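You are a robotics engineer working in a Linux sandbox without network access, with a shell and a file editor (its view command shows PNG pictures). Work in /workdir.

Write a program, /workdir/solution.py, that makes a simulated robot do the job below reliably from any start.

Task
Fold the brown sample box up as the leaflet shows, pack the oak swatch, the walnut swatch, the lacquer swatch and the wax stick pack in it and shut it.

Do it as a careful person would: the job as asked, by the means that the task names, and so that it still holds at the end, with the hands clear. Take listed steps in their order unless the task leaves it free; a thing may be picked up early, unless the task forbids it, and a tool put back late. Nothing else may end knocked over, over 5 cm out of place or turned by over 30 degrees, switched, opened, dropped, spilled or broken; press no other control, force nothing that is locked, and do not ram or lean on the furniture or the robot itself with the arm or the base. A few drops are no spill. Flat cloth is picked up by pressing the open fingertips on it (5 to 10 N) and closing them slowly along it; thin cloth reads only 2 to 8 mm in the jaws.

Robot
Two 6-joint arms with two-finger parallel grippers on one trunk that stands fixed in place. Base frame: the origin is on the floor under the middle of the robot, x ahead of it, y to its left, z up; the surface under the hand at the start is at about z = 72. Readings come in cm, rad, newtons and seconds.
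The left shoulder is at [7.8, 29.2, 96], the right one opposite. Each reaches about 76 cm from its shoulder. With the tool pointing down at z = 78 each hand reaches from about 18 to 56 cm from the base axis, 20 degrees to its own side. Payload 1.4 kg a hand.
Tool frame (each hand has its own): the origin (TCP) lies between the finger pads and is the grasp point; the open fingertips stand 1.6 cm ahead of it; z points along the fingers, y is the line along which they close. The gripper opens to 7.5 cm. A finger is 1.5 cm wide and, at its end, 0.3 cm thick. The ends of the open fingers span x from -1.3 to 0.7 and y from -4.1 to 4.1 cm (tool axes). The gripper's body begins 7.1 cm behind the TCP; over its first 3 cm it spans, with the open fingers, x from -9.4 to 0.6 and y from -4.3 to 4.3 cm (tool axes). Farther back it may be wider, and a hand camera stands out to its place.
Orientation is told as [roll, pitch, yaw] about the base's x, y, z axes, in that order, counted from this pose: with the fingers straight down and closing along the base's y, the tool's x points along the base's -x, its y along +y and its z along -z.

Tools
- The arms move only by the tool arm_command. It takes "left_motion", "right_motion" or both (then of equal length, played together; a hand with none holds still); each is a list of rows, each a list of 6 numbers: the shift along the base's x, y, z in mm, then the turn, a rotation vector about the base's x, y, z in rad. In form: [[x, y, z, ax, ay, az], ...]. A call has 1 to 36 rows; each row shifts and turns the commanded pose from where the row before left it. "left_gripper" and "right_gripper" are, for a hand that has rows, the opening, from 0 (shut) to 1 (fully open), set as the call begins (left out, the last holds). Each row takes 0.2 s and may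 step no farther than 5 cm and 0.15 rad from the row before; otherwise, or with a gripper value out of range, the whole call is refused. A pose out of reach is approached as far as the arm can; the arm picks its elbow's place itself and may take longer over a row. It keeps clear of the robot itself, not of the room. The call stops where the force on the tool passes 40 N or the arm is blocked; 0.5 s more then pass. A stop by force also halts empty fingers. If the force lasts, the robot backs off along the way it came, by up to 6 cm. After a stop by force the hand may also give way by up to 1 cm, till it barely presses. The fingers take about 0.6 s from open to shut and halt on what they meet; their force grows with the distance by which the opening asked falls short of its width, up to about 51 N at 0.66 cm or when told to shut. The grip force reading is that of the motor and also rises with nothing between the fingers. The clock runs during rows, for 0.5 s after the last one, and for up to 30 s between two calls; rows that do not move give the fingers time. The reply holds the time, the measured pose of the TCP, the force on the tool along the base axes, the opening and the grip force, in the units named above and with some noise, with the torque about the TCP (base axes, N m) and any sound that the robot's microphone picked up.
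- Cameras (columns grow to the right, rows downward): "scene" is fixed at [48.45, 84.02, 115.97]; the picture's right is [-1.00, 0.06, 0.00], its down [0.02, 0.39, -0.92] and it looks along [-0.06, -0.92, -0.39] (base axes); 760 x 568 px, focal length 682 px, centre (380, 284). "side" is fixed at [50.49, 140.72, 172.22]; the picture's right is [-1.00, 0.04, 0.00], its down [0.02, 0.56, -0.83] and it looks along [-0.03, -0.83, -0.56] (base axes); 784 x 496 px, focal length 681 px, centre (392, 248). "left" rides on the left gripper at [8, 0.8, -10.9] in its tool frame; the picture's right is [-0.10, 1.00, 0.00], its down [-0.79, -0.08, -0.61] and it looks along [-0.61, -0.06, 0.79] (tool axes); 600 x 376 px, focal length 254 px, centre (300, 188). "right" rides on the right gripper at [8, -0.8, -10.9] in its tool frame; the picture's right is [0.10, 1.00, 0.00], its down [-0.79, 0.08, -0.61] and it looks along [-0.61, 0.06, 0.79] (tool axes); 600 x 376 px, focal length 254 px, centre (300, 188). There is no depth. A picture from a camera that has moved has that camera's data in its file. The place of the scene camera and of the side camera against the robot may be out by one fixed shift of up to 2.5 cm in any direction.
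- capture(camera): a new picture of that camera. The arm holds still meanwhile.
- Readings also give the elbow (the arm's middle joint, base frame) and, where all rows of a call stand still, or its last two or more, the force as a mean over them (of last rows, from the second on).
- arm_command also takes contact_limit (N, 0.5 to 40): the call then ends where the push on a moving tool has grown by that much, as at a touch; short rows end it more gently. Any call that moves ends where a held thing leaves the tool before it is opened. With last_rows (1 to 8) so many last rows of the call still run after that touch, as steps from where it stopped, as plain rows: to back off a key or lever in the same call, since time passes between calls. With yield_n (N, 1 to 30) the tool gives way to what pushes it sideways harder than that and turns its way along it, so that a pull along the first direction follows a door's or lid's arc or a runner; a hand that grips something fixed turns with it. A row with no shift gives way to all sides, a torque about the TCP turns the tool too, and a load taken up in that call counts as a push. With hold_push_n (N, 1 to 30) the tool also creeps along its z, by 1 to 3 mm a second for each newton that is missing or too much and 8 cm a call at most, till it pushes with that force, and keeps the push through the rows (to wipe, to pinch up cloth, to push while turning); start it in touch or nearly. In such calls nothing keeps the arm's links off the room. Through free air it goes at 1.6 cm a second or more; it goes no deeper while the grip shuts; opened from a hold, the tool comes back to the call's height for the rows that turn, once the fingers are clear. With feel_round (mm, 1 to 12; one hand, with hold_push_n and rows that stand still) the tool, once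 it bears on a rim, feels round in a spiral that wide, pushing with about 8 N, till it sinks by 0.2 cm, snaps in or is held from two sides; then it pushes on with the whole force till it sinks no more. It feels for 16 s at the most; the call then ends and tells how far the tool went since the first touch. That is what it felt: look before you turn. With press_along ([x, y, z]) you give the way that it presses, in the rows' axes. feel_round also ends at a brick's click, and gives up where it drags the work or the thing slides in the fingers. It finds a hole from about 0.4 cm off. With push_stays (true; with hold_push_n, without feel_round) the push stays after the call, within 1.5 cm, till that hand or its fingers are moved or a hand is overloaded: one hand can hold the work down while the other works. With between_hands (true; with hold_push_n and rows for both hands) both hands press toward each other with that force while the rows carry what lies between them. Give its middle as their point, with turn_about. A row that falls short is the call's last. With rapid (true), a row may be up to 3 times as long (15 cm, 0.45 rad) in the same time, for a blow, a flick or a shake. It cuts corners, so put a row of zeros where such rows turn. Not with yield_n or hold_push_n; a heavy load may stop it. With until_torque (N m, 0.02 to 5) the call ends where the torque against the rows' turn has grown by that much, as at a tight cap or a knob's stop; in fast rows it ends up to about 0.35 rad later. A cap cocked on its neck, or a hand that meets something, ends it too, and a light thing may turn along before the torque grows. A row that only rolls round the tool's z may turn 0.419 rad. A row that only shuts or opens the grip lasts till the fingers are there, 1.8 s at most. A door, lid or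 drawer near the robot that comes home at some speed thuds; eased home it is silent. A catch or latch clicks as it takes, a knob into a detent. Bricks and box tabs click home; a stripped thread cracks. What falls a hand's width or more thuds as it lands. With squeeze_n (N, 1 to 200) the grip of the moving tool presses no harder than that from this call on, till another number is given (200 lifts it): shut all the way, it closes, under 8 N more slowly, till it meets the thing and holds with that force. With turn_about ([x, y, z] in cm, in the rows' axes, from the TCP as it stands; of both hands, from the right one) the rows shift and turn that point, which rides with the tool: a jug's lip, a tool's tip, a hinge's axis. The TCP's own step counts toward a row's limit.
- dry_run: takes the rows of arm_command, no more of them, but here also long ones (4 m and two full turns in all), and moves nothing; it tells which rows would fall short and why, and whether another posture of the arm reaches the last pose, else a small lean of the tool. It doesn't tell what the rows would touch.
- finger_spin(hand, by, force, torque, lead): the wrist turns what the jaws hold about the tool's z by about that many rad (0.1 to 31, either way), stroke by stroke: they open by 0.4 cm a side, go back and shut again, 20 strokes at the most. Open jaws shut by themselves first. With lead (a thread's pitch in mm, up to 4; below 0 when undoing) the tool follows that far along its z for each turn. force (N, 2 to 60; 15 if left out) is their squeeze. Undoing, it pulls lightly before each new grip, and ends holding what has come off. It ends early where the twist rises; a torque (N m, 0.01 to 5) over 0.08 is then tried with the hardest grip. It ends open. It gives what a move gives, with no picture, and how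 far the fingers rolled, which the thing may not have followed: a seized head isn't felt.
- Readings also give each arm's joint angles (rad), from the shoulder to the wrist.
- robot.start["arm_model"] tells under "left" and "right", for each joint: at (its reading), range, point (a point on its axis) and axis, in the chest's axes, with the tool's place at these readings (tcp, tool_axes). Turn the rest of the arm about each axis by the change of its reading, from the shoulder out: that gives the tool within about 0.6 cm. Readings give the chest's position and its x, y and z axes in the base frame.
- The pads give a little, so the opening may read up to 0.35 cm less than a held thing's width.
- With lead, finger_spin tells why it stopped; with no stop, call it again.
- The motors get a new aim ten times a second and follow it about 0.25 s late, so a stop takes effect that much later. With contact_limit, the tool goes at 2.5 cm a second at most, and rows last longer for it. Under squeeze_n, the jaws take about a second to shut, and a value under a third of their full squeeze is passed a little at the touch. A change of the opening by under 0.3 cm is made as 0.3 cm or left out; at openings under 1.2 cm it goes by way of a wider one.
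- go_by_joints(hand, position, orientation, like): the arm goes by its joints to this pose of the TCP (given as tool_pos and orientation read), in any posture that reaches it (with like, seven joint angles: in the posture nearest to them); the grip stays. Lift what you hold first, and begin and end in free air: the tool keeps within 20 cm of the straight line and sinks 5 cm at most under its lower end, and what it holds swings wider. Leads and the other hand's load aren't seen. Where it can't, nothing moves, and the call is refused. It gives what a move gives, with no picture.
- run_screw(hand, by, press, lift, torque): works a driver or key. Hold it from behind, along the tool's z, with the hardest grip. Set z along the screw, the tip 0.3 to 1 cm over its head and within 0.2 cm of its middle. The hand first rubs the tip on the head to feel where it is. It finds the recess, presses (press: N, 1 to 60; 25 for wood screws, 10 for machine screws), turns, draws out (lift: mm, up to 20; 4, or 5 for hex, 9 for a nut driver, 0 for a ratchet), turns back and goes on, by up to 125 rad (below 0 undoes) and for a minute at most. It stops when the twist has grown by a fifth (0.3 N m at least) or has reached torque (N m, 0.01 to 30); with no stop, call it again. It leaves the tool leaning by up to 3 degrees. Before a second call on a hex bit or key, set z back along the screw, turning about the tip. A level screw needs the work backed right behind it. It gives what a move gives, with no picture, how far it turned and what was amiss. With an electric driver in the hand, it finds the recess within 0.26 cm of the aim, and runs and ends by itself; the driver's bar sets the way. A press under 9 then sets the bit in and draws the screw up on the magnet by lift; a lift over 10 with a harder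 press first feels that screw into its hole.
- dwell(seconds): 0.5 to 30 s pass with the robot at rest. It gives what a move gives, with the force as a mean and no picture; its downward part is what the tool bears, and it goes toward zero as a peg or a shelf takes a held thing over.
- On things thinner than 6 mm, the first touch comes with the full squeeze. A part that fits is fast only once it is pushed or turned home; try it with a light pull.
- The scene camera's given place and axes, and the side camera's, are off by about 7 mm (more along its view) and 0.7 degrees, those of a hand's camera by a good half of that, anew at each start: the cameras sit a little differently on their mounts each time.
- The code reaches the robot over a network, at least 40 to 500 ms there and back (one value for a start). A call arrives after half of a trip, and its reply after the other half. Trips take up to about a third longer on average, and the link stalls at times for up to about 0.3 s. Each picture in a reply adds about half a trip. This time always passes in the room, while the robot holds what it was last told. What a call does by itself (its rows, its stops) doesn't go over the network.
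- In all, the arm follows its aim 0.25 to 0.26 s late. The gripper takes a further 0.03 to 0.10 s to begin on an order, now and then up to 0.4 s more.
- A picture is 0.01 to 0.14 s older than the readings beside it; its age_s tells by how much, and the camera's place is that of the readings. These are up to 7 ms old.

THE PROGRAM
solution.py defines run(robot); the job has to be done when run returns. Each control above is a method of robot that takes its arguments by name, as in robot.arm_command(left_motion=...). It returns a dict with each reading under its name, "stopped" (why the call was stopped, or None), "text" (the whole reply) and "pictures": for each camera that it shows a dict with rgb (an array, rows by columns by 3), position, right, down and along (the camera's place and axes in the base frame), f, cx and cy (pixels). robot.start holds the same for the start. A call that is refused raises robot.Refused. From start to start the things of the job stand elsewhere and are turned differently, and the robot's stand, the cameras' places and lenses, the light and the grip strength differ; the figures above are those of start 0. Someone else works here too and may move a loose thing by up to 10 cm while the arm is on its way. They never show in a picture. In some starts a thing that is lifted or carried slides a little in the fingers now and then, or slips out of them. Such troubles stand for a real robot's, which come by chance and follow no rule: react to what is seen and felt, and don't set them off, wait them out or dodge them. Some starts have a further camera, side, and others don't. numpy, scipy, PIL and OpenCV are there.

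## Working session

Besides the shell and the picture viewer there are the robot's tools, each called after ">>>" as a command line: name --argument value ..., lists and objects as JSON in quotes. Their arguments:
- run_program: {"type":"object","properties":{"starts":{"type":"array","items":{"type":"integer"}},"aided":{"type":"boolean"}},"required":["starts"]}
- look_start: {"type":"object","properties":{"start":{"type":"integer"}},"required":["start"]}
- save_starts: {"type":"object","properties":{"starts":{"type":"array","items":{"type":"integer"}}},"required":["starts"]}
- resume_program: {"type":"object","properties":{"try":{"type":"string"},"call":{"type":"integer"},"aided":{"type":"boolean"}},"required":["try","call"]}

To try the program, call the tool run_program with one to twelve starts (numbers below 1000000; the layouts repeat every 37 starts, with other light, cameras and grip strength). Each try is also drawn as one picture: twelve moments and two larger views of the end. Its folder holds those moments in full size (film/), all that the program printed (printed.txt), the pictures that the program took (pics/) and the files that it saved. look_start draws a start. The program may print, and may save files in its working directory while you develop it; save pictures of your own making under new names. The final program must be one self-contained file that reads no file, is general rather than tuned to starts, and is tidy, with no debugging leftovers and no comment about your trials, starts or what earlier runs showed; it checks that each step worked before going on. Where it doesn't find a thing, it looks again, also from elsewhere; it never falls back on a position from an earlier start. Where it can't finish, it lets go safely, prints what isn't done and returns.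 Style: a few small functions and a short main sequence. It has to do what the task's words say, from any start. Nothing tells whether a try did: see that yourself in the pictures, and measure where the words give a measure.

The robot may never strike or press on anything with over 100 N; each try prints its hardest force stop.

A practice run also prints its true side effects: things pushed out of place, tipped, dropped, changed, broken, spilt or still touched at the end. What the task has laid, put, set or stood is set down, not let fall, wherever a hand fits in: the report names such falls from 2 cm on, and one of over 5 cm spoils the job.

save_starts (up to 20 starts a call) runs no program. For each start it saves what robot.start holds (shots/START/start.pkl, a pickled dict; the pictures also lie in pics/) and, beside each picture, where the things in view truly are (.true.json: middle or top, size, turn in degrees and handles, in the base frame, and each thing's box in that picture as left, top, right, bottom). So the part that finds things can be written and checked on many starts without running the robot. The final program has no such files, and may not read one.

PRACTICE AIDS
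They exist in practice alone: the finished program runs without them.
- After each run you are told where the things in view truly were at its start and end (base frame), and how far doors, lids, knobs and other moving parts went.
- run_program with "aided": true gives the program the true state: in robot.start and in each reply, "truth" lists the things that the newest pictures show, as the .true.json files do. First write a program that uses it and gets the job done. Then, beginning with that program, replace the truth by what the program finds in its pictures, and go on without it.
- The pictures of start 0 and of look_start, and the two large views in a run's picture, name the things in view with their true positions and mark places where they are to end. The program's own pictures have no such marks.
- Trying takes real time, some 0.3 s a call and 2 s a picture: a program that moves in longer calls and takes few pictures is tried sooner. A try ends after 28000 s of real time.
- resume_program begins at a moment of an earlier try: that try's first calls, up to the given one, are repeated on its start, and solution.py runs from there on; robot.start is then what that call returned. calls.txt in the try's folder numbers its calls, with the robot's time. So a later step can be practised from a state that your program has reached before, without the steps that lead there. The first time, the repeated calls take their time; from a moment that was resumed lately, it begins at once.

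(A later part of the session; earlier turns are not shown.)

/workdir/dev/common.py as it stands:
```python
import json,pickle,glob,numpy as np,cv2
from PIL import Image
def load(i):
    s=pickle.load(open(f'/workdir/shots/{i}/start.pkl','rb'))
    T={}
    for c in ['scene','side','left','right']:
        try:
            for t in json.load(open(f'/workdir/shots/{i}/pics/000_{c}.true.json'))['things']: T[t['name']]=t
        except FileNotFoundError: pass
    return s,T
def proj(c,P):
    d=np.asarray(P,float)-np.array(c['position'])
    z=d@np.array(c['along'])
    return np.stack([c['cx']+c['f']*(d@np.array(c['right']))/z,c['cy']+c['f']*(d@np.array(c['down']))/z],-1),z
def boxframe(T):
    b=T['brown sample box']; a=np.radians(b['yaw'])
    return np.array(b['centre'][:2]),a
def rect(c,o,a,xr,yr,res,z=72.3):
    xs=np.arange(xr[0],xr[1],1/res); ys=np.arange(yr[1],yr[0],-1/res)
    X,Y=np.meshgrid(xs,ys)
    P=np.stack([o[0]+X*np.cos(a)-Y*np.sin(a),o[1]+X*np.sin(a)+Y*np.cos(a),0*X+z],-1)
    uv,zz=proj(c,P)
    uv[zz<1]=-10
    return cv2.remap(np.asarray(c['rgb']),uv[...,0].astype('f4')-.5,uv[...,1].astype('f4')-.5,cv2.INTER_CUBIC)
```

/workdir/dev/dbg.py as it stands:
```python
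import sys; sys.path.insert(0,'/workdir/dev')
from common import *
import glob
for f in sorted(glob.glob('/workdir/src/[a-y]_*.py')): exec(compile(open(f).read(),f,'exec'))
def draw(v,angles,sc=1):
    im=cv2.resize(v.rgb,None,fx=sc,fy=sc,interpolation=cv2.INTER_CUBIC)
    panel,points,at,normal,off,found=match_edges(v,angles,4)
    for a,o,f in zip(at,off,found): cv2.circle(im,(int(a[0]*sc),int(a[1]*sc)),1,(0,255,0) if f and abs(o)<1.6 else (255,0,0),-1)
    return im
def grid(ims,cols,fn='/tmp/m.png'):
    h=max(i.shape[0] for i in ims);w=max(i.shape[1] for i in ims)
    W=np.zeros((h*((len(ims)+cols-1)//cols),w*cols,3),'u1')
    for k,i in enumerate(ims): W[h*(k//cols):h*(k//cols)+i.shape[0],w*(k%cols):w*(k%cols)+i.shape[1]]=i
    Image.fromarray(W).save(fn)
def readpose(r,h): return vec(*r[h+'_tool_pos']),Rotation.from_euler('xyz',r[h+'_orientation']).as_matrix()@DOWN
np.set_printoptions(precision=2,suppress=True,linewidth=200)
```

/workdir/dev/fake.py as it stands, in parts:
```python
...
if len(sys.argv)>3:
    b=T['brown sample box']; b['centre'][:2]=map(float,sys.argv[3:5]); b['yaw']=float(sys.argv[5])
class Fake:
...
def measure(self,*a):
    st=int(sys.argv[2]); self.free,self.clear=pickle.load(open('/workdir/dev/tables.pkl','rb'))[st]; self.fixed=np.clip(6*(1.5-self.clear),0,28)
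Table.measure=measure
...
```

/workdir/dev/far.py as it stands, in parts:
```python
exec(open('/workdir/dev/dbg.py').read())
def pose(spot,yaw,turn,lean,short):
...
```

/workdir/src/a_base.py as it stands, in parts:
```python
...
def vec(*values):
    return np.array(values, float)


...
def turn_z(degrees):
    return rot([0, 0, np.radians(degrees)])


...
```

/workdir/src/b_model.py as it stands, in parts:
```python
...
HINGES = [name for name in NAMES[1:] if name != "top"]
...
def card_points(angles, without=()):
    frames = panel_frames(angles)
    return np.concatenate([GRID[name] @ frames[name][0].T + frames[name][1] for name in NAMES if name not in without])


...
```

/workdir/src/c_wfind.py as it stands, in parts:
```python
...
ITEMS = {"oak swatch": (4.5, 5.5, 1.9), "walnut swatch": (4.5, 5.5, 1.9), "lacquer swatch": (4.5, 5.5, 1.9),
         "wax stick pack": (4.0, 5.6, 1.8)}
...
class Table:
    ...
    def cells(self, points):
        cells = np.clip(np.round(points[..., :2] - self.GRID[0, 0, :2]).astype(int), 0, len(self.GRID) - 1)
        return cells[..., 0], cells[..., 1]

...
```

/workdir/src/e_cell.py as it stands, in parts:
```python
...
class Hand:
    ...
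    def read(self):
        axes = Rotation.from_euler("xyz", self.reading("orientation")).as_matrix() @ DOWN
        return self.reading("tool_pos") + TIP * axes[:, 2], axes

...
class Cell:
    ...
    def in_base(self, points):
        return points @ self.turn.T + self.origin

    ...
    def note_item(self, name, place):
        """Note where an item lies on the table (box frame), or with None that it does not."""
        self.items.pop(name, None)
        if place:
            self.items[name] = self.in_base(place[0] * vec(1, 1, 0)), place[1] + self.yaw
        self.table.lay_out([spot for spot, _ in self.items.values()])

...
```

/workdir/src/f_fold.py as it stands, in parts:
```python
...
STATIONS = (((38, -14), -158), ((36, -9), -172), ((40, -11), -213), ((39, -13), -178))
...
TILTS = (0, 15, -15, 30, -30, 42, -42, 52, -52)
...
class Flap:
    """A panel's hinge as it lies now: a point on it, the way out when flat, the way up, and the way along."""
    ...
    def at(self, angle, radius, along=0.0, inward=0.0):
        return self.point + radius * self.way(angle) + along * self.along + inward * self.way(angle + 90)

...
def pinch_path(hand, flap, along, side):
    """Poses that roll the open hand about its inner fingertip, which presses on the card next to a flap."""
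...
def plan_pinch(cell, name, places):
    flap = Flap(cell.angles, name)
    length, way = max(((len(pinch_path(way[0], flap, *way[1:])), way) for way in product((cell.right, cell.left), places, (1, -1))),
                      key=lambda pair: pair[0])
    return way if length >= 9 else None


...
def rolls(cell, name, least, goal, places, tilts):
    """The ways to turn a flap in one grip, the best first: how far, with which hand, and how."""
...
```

```bash
cd /workdir && for r in 038 039; do echo "== $r"; grep -v -e trim -e '~~~' runs/${r}_start17/log.txt | cut -c1-150 | grep -v -e around -e gripped -e holding| head -70; done
```

```text
== 038
--- roll sideR 148.76 left -2 -30 -1
look 144 l [149,176] off [-0.8,-0.2,-0.1] [-2.3,-1.4,2.0] boxerr [0.4,1.3] -3.1 sideR 80/80
  rolled 149 l tip [6.1,-1.5,1.9] w 0.24 g 53 F [1,-2,4] sideR=143 boxerr [-0.2,1.1] -2.1
  held 150 l tip [6.0,-1.6,1.8] w 0.21 g 53 F [1,0,5] sideR=145 boxerr [-0.2,1.1] -2.1 tilt 1
look 154 l [201,213] off [-0.9,-0.2,-0.0] [-2.3,-2.4,1.9] boxerr [0.5,1.1] -3.0 sideR 84/87
CHECKPOINT R call 154
--- roll sideL 152.02 right 2 0 -1
look 157 r [163,170] off [0.2,0.6,-0.3] [0.9,0.8,-0.5] boxerr [0.4,0.5] -3.3 sideL 81/84
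  rolled 165 r tip [-6.5,2.1,2.1] w 0.29 g 53 F [0,0,4] sideL=145 boxerr [-0.3,1.0] -1.3
  held 166 r tip [-6.3,2.1,1.8] w 0.21 g 53 F [0,0,4] sideL=149 boxerr [-0.3,1.0] -1.3
  held 167 r tip [-6.3,2.1,1.7] w 0.21 g 53 F [0,1,4] sideL=150 boxerr [-0.3,1.0] -1.3
  held 168 r tip [-6.3,2.1,1.7] w 0.21 g 53 F [0,0,5] sideL=150 boxerr [-0.3,1.0] -1.3
look 172 r [170,173] off [0.2,0.6,-0.4] [1.5,1.9,-0.5] boxerr [0.5,0.5] -2.2 sideL 87/90
CHECKPOINT L call 172
  later 173 r tip [-6.1,1.7,8.6] w 3.0 g 0 F [-1,0,1] sideR=87 fearR=-9 sideL=90 fearL=-18 boxerr [0.5,0.5] -2.2
  later 174 r tip [-6.1,1.7,8.7] w 3.0 g 0 F [0,0,0] sideR=87 fearR=-9 sideL=90 fearL=-18 boxerr [0.5,0.5] -2.2
END sideR=87 fearR=-9 sideL=90 fearL=-18
== 039
--- roll bearR 150.0 right 0.0 90 1 [-5.0,-10.0,0.3] 12 0 45
look 175 l [185,196] off [-0.7,-0.0,-0.2] [-2.1,-3.4,1.5] boxerr [0.4,0.4] -2.5
look 178 r [120,125] off [0.5,0.6,-0.0] [1.8,0.2,-0.7] boxerr [-0.2,0.7] -2.9 bearR -13/-10
  rolled 183 r tip [5.5,4.0,2.9] w 0.21 g 53 F [-2,-5,4] sideR=89 bearR=150 boxerr [-0.2,0.7] -2.9
  held 184 r tip [5.5,4.0,2.9] w 0.21 g 53 F [-3,-5,4] sideR=89 bearR=150 boxerr [-0.2,0.7] -2.9
look 188 r [178,257] off [0.1,0.4,-0.1] [1.9,1.3,-0.8] boxerr [0.3,0.6] -3.0 bearR 88/88
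  after bearR 190 r tip [19.3,11.3,25.5] w 3.01 g 0 F [0,0,0] sideL=90 fearL=-18 sideR=87 fearR=-9 boxerr [0.3,0.6] -3.0
--- arrange bearL (37, -13) -160
--- steer sideR right 11 3 0 -1
look 193 r [108,126] off [0.2,0.3,-0.1] [1.9,1.0,-0.5] boxerr [0.2,1.0] -2.5 sideR 83/87
  steered 200 r tip [8.1,2.9,3.3] w 0.2 g 53 F [0,0,0] sideR=92 boxerr [-0.4,1.0] -3.6
look 203 r [116,124] off [0.2,0.3,-0.3] [1.2,0.9,-0.5] boxerr [-0.0,1.1] -3.3
--- roll bearL 142.99 right 0.0 90 -1 [-5.0,-10.0,0.3] 12 0 45
look 206 l [191,202] off [-1.1,0.2,-0.1] [-1.9,-3.5,1.7] boxerr [0.2,0.8] -3.1
look 209 r [98,162] off [0.1,0.4,-0.1] [2.0,0.8,-0.8] boxerr [0.2,0.5] -3.5 bearL -20/-18
  rolled 218 r tip [-6.5,4.8,3.2] w 0.2 g 53 F [0,0,1] sideL=90 bearL=143 boxerr [0.2,0.5] -3.5
  held 219 r tip [-6.5,4.8,3.2] w 0.2 g 53 F [-1,0,1] sideL=90 bearL=143 boxerr [0.2,0.5] -3.5
look 223 r [120,146] off [-0.0,0.4,-0.1] [2.4,0.7,-0.4] boxerr [0.4,0.4] -3.2 bearL 83/84
  after bearL 225 r tip [16.1,15.0,25.7] w 3.0 g 0 F [0,0,0] sideL=90 fearL=-18 sideR=87 fearR=-9 boxerr [0.4,0.4] -3.2
--- roll fearL 108.02 left 0.0 75 -1 [-5.0,10.0,0.3] 12 0 0
look 228 r [132,160] off [-0.1,0.7,-0.2] [2.2,-0.4,-0.7] boxerr [0.3,0.1] -3.5
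look 231 l [171,229] off [-1.0,0.2,-0.0] [-1.9,-2.6,2.1] boxerr [0.0,0.4] -2.9 fearL -18/-18
  rolled 236 l tip [-5.1,-6.5,2.3] w 0.21 g 53 F [0,-2,0] sideL=92 fearL=108 boxerr [0.0,0.4] -2.9
  held 237 l tip [-5.1,-6.5,2.3] w 0.21 g 53 F [1,-2,1] sideL=92 fearL=108 boxerr [0.0,0.4] -2.9
look 241 l [96,114] off [-1.0,-0.1,-0.1] [-2.1,-2.3,1.7] boxerr [0.2,0.5] -3.3 fearL 62/62
--- arrange fearL (34, -9) -160
--- steer sideR right 11 3 0 -1
look 245 r [92,134] off [0.1,0.4,-0.2] [1.3,1.3,-0.7] boxerr [-0.0,1.1] -3.1 sideR 89/87
  steered 252 r tip [8.0,2.9,3.4] w 0.2 g 53 F [1,1,2] sideR=91 boxerr [-0.5,1.3] -3.9
look 255 r [98,120] off [0.1,0.4,-0.3] [0.7,1.5,-0.6] boxerr [0.1,1.2] -3.0
--- roll fearL 142.68 left 0.0 90 -1 [0.0,10.0,0.3] 12 0 -45
look 257 r [133,174] off [0.0,0.8,-0.1] [1.8,1.6,-0.3] boxerr [0.1,0.8] -2.7
look 260 l [107,149] off [-1.1,-0.0,-0.2] [-1.4,-4.2,1.6] boxerr [0.2,0.7] -2.8 fearL 62/62
  rolled 266 l tip [-5.5,-5.1,2.3] w 0.26 g 53 F [1,-2,4] sideL=89 fearL=131 boxerr [0.4,0.7] -0.8
  held 267 l tip [-5.5,-5.1,2.4] w 0.26 g 53 F [0,-2,3] sideL=88 fearL=132 boxerr [0.4,0.7] -0.8
look 271 l [107,125] off [-0.9,0.0,-0.3] [-1.1,-5.0,0.7] boxerr [0.4,0.7] -1.6 fearL 90/78
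  after fearL 273 r tip [1.3,9.9,6.3] w 0.0 g 40 F [0,0,-2] sideL=88 fearL=78 sideR=87 boxerr [0.4,0.7] -1.6
--- arrange fearR (40, -13) -170
--- steer sideR right 11 3 0 -1
look 275 r [99,142] off [0.1,0.6,-0.2] [1.0,1.7,-0.7] boxerr [0.3,1.2] -2.3 sideR 88/87
  steered 281 r tip [8.9,2.8,3.1] w 0.2 g 53 F [0,0,0] sideR=91 boxerr [0.4,1.0] -2.7
look 284 r [98,120] off [0.2,0.6,-0.2] [1.2,1.4,-0.7] boxerr [0.1,1.2] -2.8
--- roll fearR 150.0 right 0.0 105 1 [-5.0,-10.0,0.3] 30 -35 45
look 287 l [177,209] off [-0.8,0.5,-0.1] [-2.2,-2.7,1.1] boxerr [-0.2,0.8] -2.5
look 290 r [45,94] off [0.3,0.2,-0.9] [2.1,3.9,-0.7] boxerr [-0.3,1.4] -2.5 fearR -9/-9
look 297 r [76,85] off [0.3,0.2,-0.6] [0.9,3.3,-0.8] boxerr [1.4,1.6] -2.6 fearR -9/-6
--- arrange fearR (40, -17) -170
--- steer sideR right 11 3 0 -1
look 302 r [86,109] off [0.7,0.5,-0.3] [1.2,2.0,-0.9] boxerr [0.5,1.2] -2.8 sideR 87/87
  steered 309 r tip [8.3,2.9,3.3] w 0.2 g 54 F [-1,-1,1] sideR=90 boxerr [0.2,1.1] -2.2
look 312 r [99,119] off [0.7,0.5,-0.2] [1.5,1.0,-0.8] boxerr [0.4,1.1] -2.2
--- roll fearR 150.0 right 0.0 105 1 [-5.0,-10.0,0.3] 30 -35 45
look 315 l [179,210] off [-0.6,0.7,-0.2] [-2.3,-2.3,1.2] boxerr [0.2,1.0] -2.0
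look 318 r [76,90] off [0.3,0.1,-0.3] [1.1,3.5,-0.7] boxerr [1.0,1.5] -1.7 fearR -7/-7
  rolled 325 r tip [7.1,-3.6,3.0] w 0.2 g 53 F [0,2,2] sideR=91 fearR=149 boxerr [1.0,1.4] -1.7 tilt 2
  held 326 r tip [7.1,-3.6,3.0] w 0.2 g 52 F [0,0,1] sideR=91 fearR=149 boxerr [1.0,1.4] -1.7 tilt 2
look 330 r [180,276] off [0.3,0.4,-0.4] [2.0,1.9,-0.7] boxerr [1.0,1.1] -2.8 fearR 88/88
  after fearR 332 r tip [14.7,12.6,24.9] w 3.0 g 0 F [-1,0,0] sideL=88 fearL=77 sideR=87 fearR=88 boxerr [1.0,1.1] -1.8
CHECKPOINT ears call 332
--- pinch inner right 4.7 1
look 335 r [115,166] off [0.2,0.4,-0.3] [1.1,1.7,-1.1] boxerr [1.3,1.2] -2.3 inner 1/1
  shut 342 r tip [4.6,-15.1,-0.2] w 6.38 g 12 F [0,2,22]  boxerr [1.2,0.9] -3.3
  rolled 343 r tip [4.7,-13.1,0.5] w 3.51 g 0 F [1,-3,9]  boxerr [1.3,1.1] -3.3
look 346 r [113,155] off [0.2,0.4,-0.3] [1.3,1.6,-1.0] boxerr [1.2,1.2] -3.0 inner -1/0
--- pinch inner right 4.7 1
look 348 r [112,157] off [0.2,0.4,-0.3] [1.1,1.9,-1.0] boxerr [1.2,1.2] -2.8 inner 0/0
  shut 355 r tip [4.7,-15.0,-0.3] w 6.6 g 13 F [-2,0,24]  boxerr [1.2,0.9] -2.8
  rolled 356 r tip [4.8,-12.5,0.2] w 2.23 g 0 F [0,-3,7]  boxerr [1.2,0.9] -2.8
look 359 r [111,155] off [0.2,0.4,-0.3] [1.4,1.6,-0.9] boxerr [1.2,1.2] -2.7 inner 1/1
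--- pinch inner right 4.7 1
```

```bash
cd /workdir && cat > dev/maps.py <<'EOF'
exec(open('/workdir/dev/dbg.py').read())
TB=pickle.load(open('/workdir/dev/tables.pkl','rb')); ims=[]
for st in map(int,sys.argv[1:]):
    S,T=load(st); free,clear=TB[st]; k=2
    im=np.zeros(free.shape+(3,),'u1'); im[free>0]=200; im[clear<0]=(90,0,0)
    im=cv2.resize(im,None,fx=k,fy=k,interpolation=0)
    def px(p): return (int((p[1]+75)*k),int((p[0]+30)*k))
    b=T['brown sample box']; A=dict.fromkeys(HINGES,0.)
    for p in card_points(A)@turn_z(b['yaw']).T+b['centre']: cv2.circle(im,px(p),1,(160,110,50),-1)
    for n in ITEMS: cv2.circle(im,px(T[n]['centre']),3*k,(0,0,255),-1)
    for y in (30,-30): cv2.circle(im,px((6,y)),4,(0,255,0),-1)
    im=im[::-1,::-1][20*k:120*k,15*k:135*k].copy(); cv2.putText(im,str(st),(2,14),0,.5,(255,255,0),1); ims.append(im)
grid(ims,6)
EOF
python3 dev/maps.py $(seq 0 36)
```

```text
(no output)
```

View /tmp/m.png

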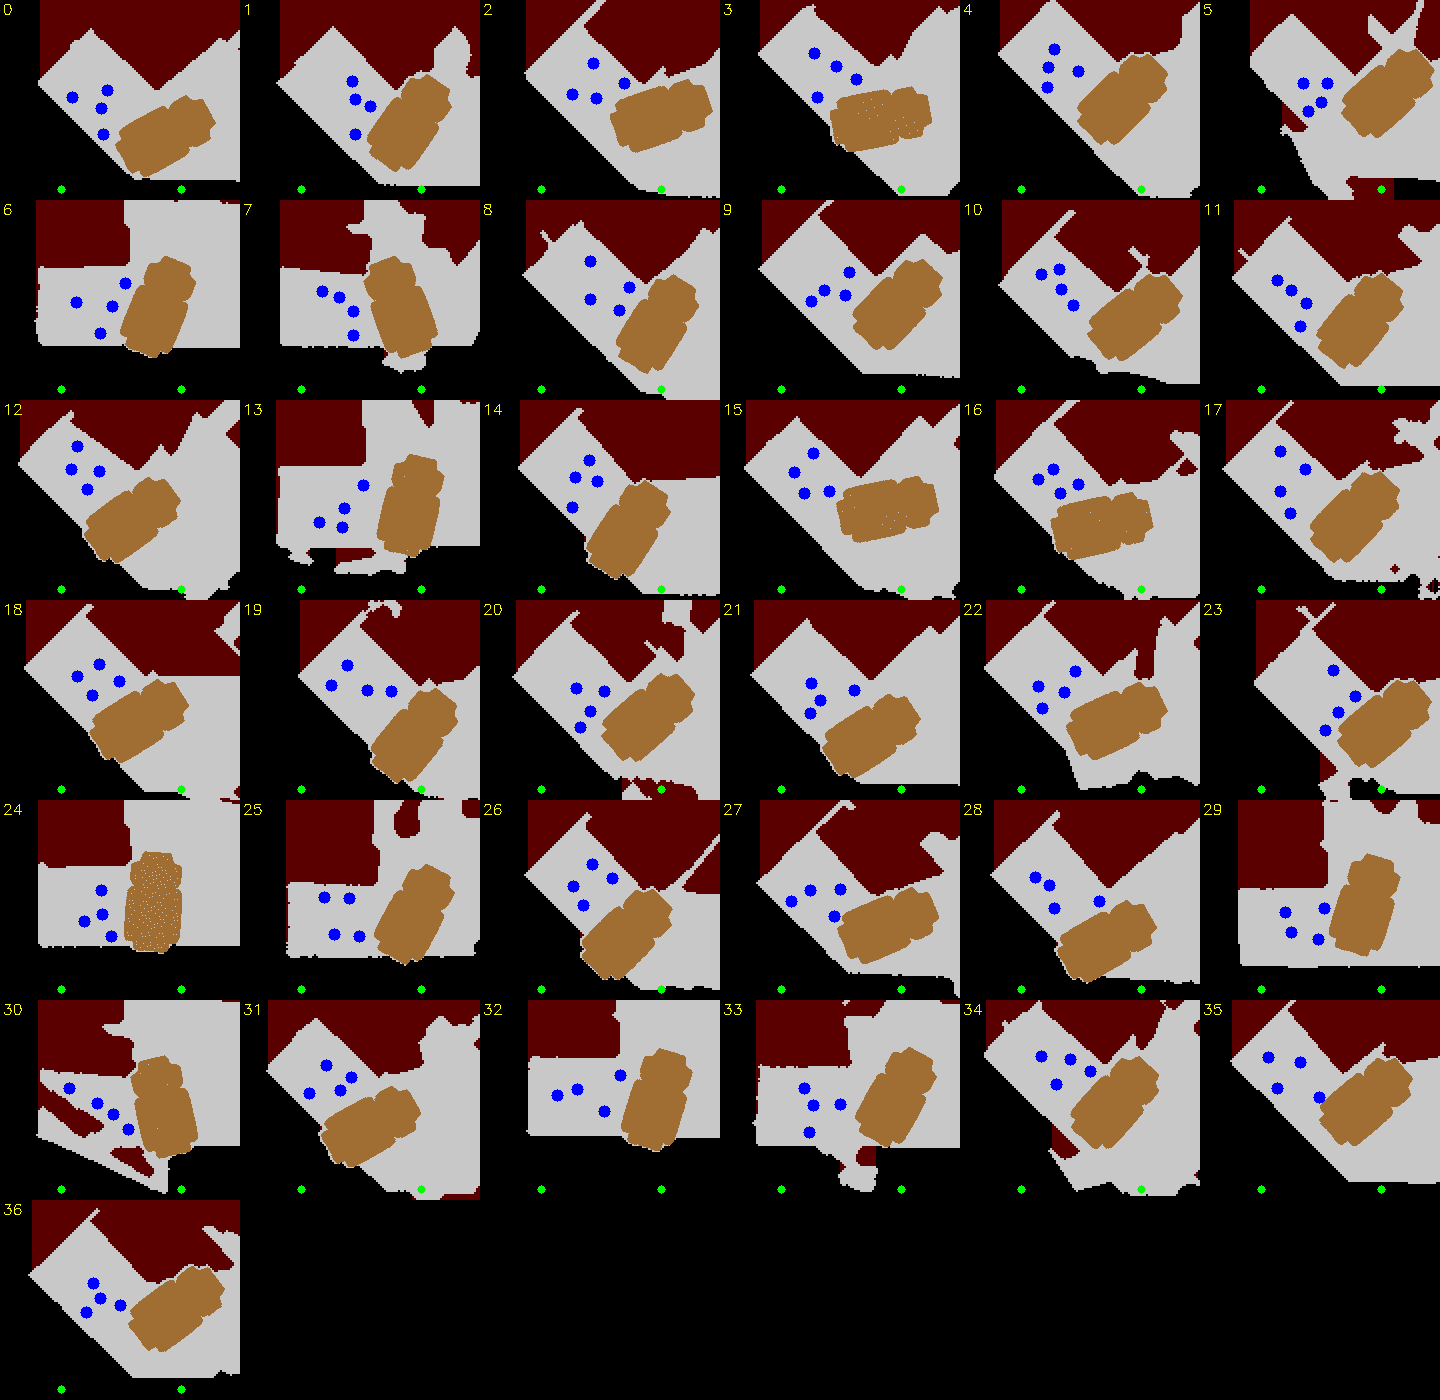

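View /workdir/start0/pics/000_side.png

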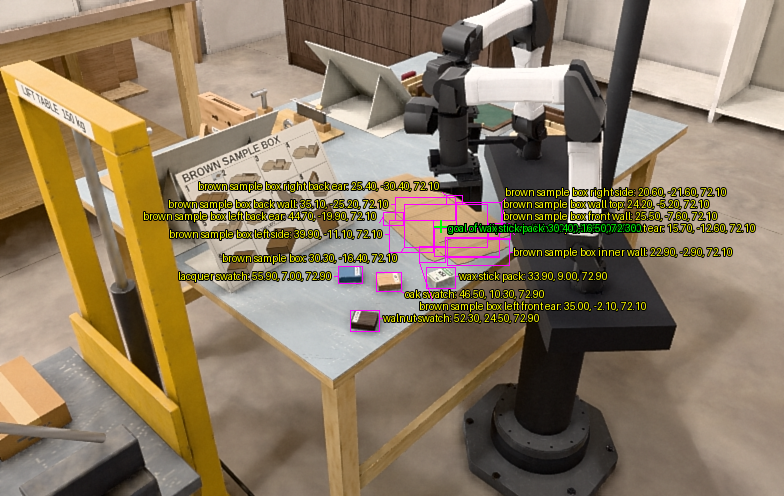

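```bash
cd /workdir && cat > dev/first.py <<'EOF'
exec(open('/workdir/dev/dbg.py').read())
note=lambda *a: None
TB=pickle.load(open('/workdir/dev/tables.pkl','rb'))
class R: pass
for st in range(37):
    S,T=load(st); r=R(); r.start=S; c=Cell(r); b=T['brown sample box']; c.origin=vec(*b['centre'][:2],72); c.turn=turn_z(b['yaw'])
    c.table.free,c.table.clear=TB[st]; c.table.fixed=np.clip(6*(1.5-c.table.clear),0,28); c.note_item(None,None)
    out=[]
    for n,pl in (('sideR',(2,-2,5,-5)),('sideL',(2,-2,5,-5))):
        p=plan_pinch(c,n,pl); c.angles[n]=22; w=rolls(c,n,0,155,pl,TILTS); 
        c.angles[n]=0
        e=c.in_base(Flap(c.angles,n).at(0,5.5))
        out.append('%s %-12s roll %-22s edge %.0f'%(n,p and '%s %d %d'%(p[0].name[0],p[1],len(pinch_path(p[0],Flap(c.angles,n),*p[1:]))),w and '%.0f %s %s'%(w[0][0],w[0][1].name[0],w[0][2]),c.table.free[c.table.cells(e)]))
    print('%2d %5.1f %5.1f %4d'%(st,*c.origin[:2],c.yaw),*out,' free',[int(c.table.free[c.table.cells(vec(*s,0))]) for s,_ in STATIONS])
EOF
time python3 dev/first.py
```

```text
 0  30.3 -16.4 -151 sideR None         roll []                     edge 8 sideL r 2 10       roll 147 l (5, -42, -1)     edge 15  free [18, 20, 17, 17]
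 1  34.5 -20.5 -125 sideR r 2 10       roll 138 r (5, 0, -1)       edge 19 sideL r 2 10       roll 142 l (-2, -42, -1)    edge 15  free [18, 20, 17, 17]
 2  41.5 -23.7 -161 sideR r 2 10       roll 130 r (2, 0, -1)       edge 23 sideL r -2 10      roll []                     edge 4  free [20, 15, 19, 20]
 3  40.6 -13.2 -169 sideR r 2 10       roll 134 r (5, 30, -1)      edge 9 sideL r 2 10       roll []                     edge 15  free [16, 12, 16, 16]
 4  47.2 -16.2 -135 sideR r -2 10      roll 151 l (-5, -42, -1)    edge 23 sideL r -5 10      roll 151 l (-2, -42, -1)    edge 18  free [14, 9, 14, 14]
 5  50.5 -28.6 -138 sideR r -5 10      roll 147 r (2, -42, -1)     edge 25 sideL None         roll []                     edge 3  free [21, 16, 18, 20]
 6  41.7 -16.2 -112 sideR r 2 10       roll 151 r (2, -30, -1)     edge 10 sideL r 2 10       roll 147 l (-5, -42, -1)    edge 19  free [14, 11, 15, 15]
 7  41.5 -21.0  -70 sideR r 2 10       roll 155 r (-2, 0, -1)      edge 19 sideL r 2 10       roll 155 r (2, 0, -1)       edge 10  free [12, 9, 13, 12]
 8  33.8 -24.8 -122 sideR r 2 10       roll 147 r (5, 0, -1)       edge 24 sideL r 2 10       roll 147 r (-2, -15, -1)    edge 20  free [19, 14, 19, 19]
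 9  44.5 -23.8 -134 sideR r 2 10       roll 151 r (2, -42, -1)     edge 22 sideL r -2 10      roll 151 l (-5, -42, -1)    edge 9  free [19, 14, 19, 19]
10  38.7 -21.9 -141 sideR r 2 10       roll 138 r (5, -15, -1)     edge 15 sideL r 2 10       roll 155 l (-5, -30, -1)    edge 6  free [17, 16, 16, 16]
11  35.9 -15.6 -129 sideR r 2 10       roll 134 r (5, 0, -1)       edge 20 sideL r 2 10       roll 155 l (-5, -30, -1)    edge 17  free [22, 19, 20, 21]
12  37.8  -0.3 -144 sideR l 2 10       roll 122 r (5, 15, -1)      edge 13 sideL l -2 10      roll 155 l (-5, -15, -1)    edge 18  free [25, 20, 25, 25]
13  42.1 -23.3 -103 sideR r 2 10       roll 155 r (2, -15, -1)     edge 12 sideL r 2 10       roll 155 r (-2, -15, -1)    edge 20  free [15, 10, 15, 15]
14  31.0 -10.3 -123 sideR None         roll 130 r (5, 15, -1)      edge 15 sideL r 2 10       roll 113 l (-2, -30, -1)    edge 9  free [21, 17, 19, 20]
15  45.5 -16.6 -168 sideR r 2 10       roll 138 l (-5, -52, -1)    edge 25 sideL None         roll []                     edge 5  free [24, 20, 22, 23]
16  37.1  -3.8 -167 sideR l -2 10      roll []                     edge 10 sideL r 2 10       roll 147 l (-5, -42, -1)    edge 14  free [20, 20, 18, 19]
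17  38.3 -12.4 -134 sideR r 2 10       roll 130 r (5, -15, -1)     edge 17 sideL r 2 10       roll 155 l (2, -30, -1)     edge 14  free [23, 20, 21, 22]
18  37.6  -3.4 -148 sideR r 2 10       roll 126 r (2, 30, -1)      edge 14 sideL l -2 10      roll 155 l (2, -30, -1)     edge 21  free [24, 19, 23, 24]
19  28.6 -22.7 -129 sideR None         roll []                     edge 16 sideL r 2 10       roll 138 r (2, -15, -1)     edge 13  free [14, 9, 14, 14]
20  38.6 -18.7 -139 sideR r 2 10       roll 138 r (5, -15, -1)     edge 17 sideL r 2 10       roll 155 l (-2, -30, -1)    edge 12  free [22, 20, 20, 21]
21  30.1  -9.6 -147 sideR None         roll []                     edge 10 sideL r 2 10       roll 151 l (5, -30, -1)     edge 19  free [23, 21, 21, 22]
22  38.3 -11.7 -155 sideR r 2 10       roll 126 r (5, 30, -1)      edge 15 sideL r 2 10       roll 151 l (-2, -42, -1)    edge 13  free [25, 20, 23, 24]
23  35.5 -26.7 -140 sideR r 2 10       roll 126 r (2, 30, -1)      edge 17 sideL r -2 10      roll 151 l (-2, -42, -1)    edge 12  free [19, 14, 19, 19]
24  43.6 -15.6  -94 sideR r 2 10       roll 155 r (-2, -15, -1)    edge 15 sideL r 2 10       roll 155 r (-2, -30, -1)    edge 18  free [14, 10, 14, 15]
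25  38.5 -23.6 -118 sideR r 2 10       roll 155 r (2, -30, -1)     edge 10 sideL r 2 10       roll 147 r (2, -30, -1)     edge 14  free [16, 14, 18, 17]
26  29.7  -8.4 -135 sideR None         roll []                     edge 10 sideL r 2 10       roll 138 l (5, -15, -1)     edge 10  free [19, 18, 18, 18]
27  36.2 -17.4 -157 sideR None         roll []                     edge 10 sideL r 2 10       roll 151 l (-2, -42, -1)    edge 6  free [15, 18, 14, 14]
28  27.6  -7.1 -150 sideR None         roll []                     edge 4 sideL r 2 10       roll 138 l (2, -15, -1)     edge 16  free [19, 21, 17, 18]
29  42.5 -19.9 -107 sideR r 2 10       roll 155 r (2, -30, -1)     edge 21 sideL r 2 10       roll 151 r (-2, -30, -1)    edge 11  free [21, 19, 19, 21]
30  41.3 -22.1  -77 sideR r 2 10       roll 155 r (2, 0, -1)       edge 17 sideL r 2 10       roll 155 r (2, 0, -1)       edge 11  free [12, 9, 13, 12]
31  35.1   0.8 -151 sideR l 2 10       roll 126 r (5, 52, 1)       edge 9 sideL l 2 10       roll 155 l (2, -30, -1)     edge 16  free [24, 21, 22, 23]
32  45.1 -26.0 -107 sideR r 2 10       roll 155 r (2, -15, -1)     edge 10 sideL r 2 10       roll 155 r (-5, -15, -1)    edge 17  free [7, 4, 8, 7]
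33  47.1 -24.4 -119 sideR r 2 10       roll 155 r (2, -30, -1)     edge 14 sideL r -2 10      roll 134 r (2, -52, -1)     edge 16  free [11, 9, 13, 12]
34  45.2 -12.7 -132 sideR r -2 10      roll 151 l (-2, -42, -1)    edge 26 sideL r -5 10      roll 155 l (-2, -30, -1)    edge 17  free [19, 14, 19, 19]
35  46.4 -17.5 -139 sideR r -2 10      roll 151 l (-2, -42, -1)    edge 27 sideL r -2 10      roll 151 l (-2, -42, -1)    edge 8  free [20, 15, 19, 20]
36  43.1 -22.5 -143 sideR r 2 10       roll 138 r (2, -30, -1)     edge 21 sideL r 2 10       roll 151 l (-5, -42, -1)    edge 6  free [21, 19, 20, 20]
real	0m10.337s
user	0m10.228s
sys	0m0.260s
```

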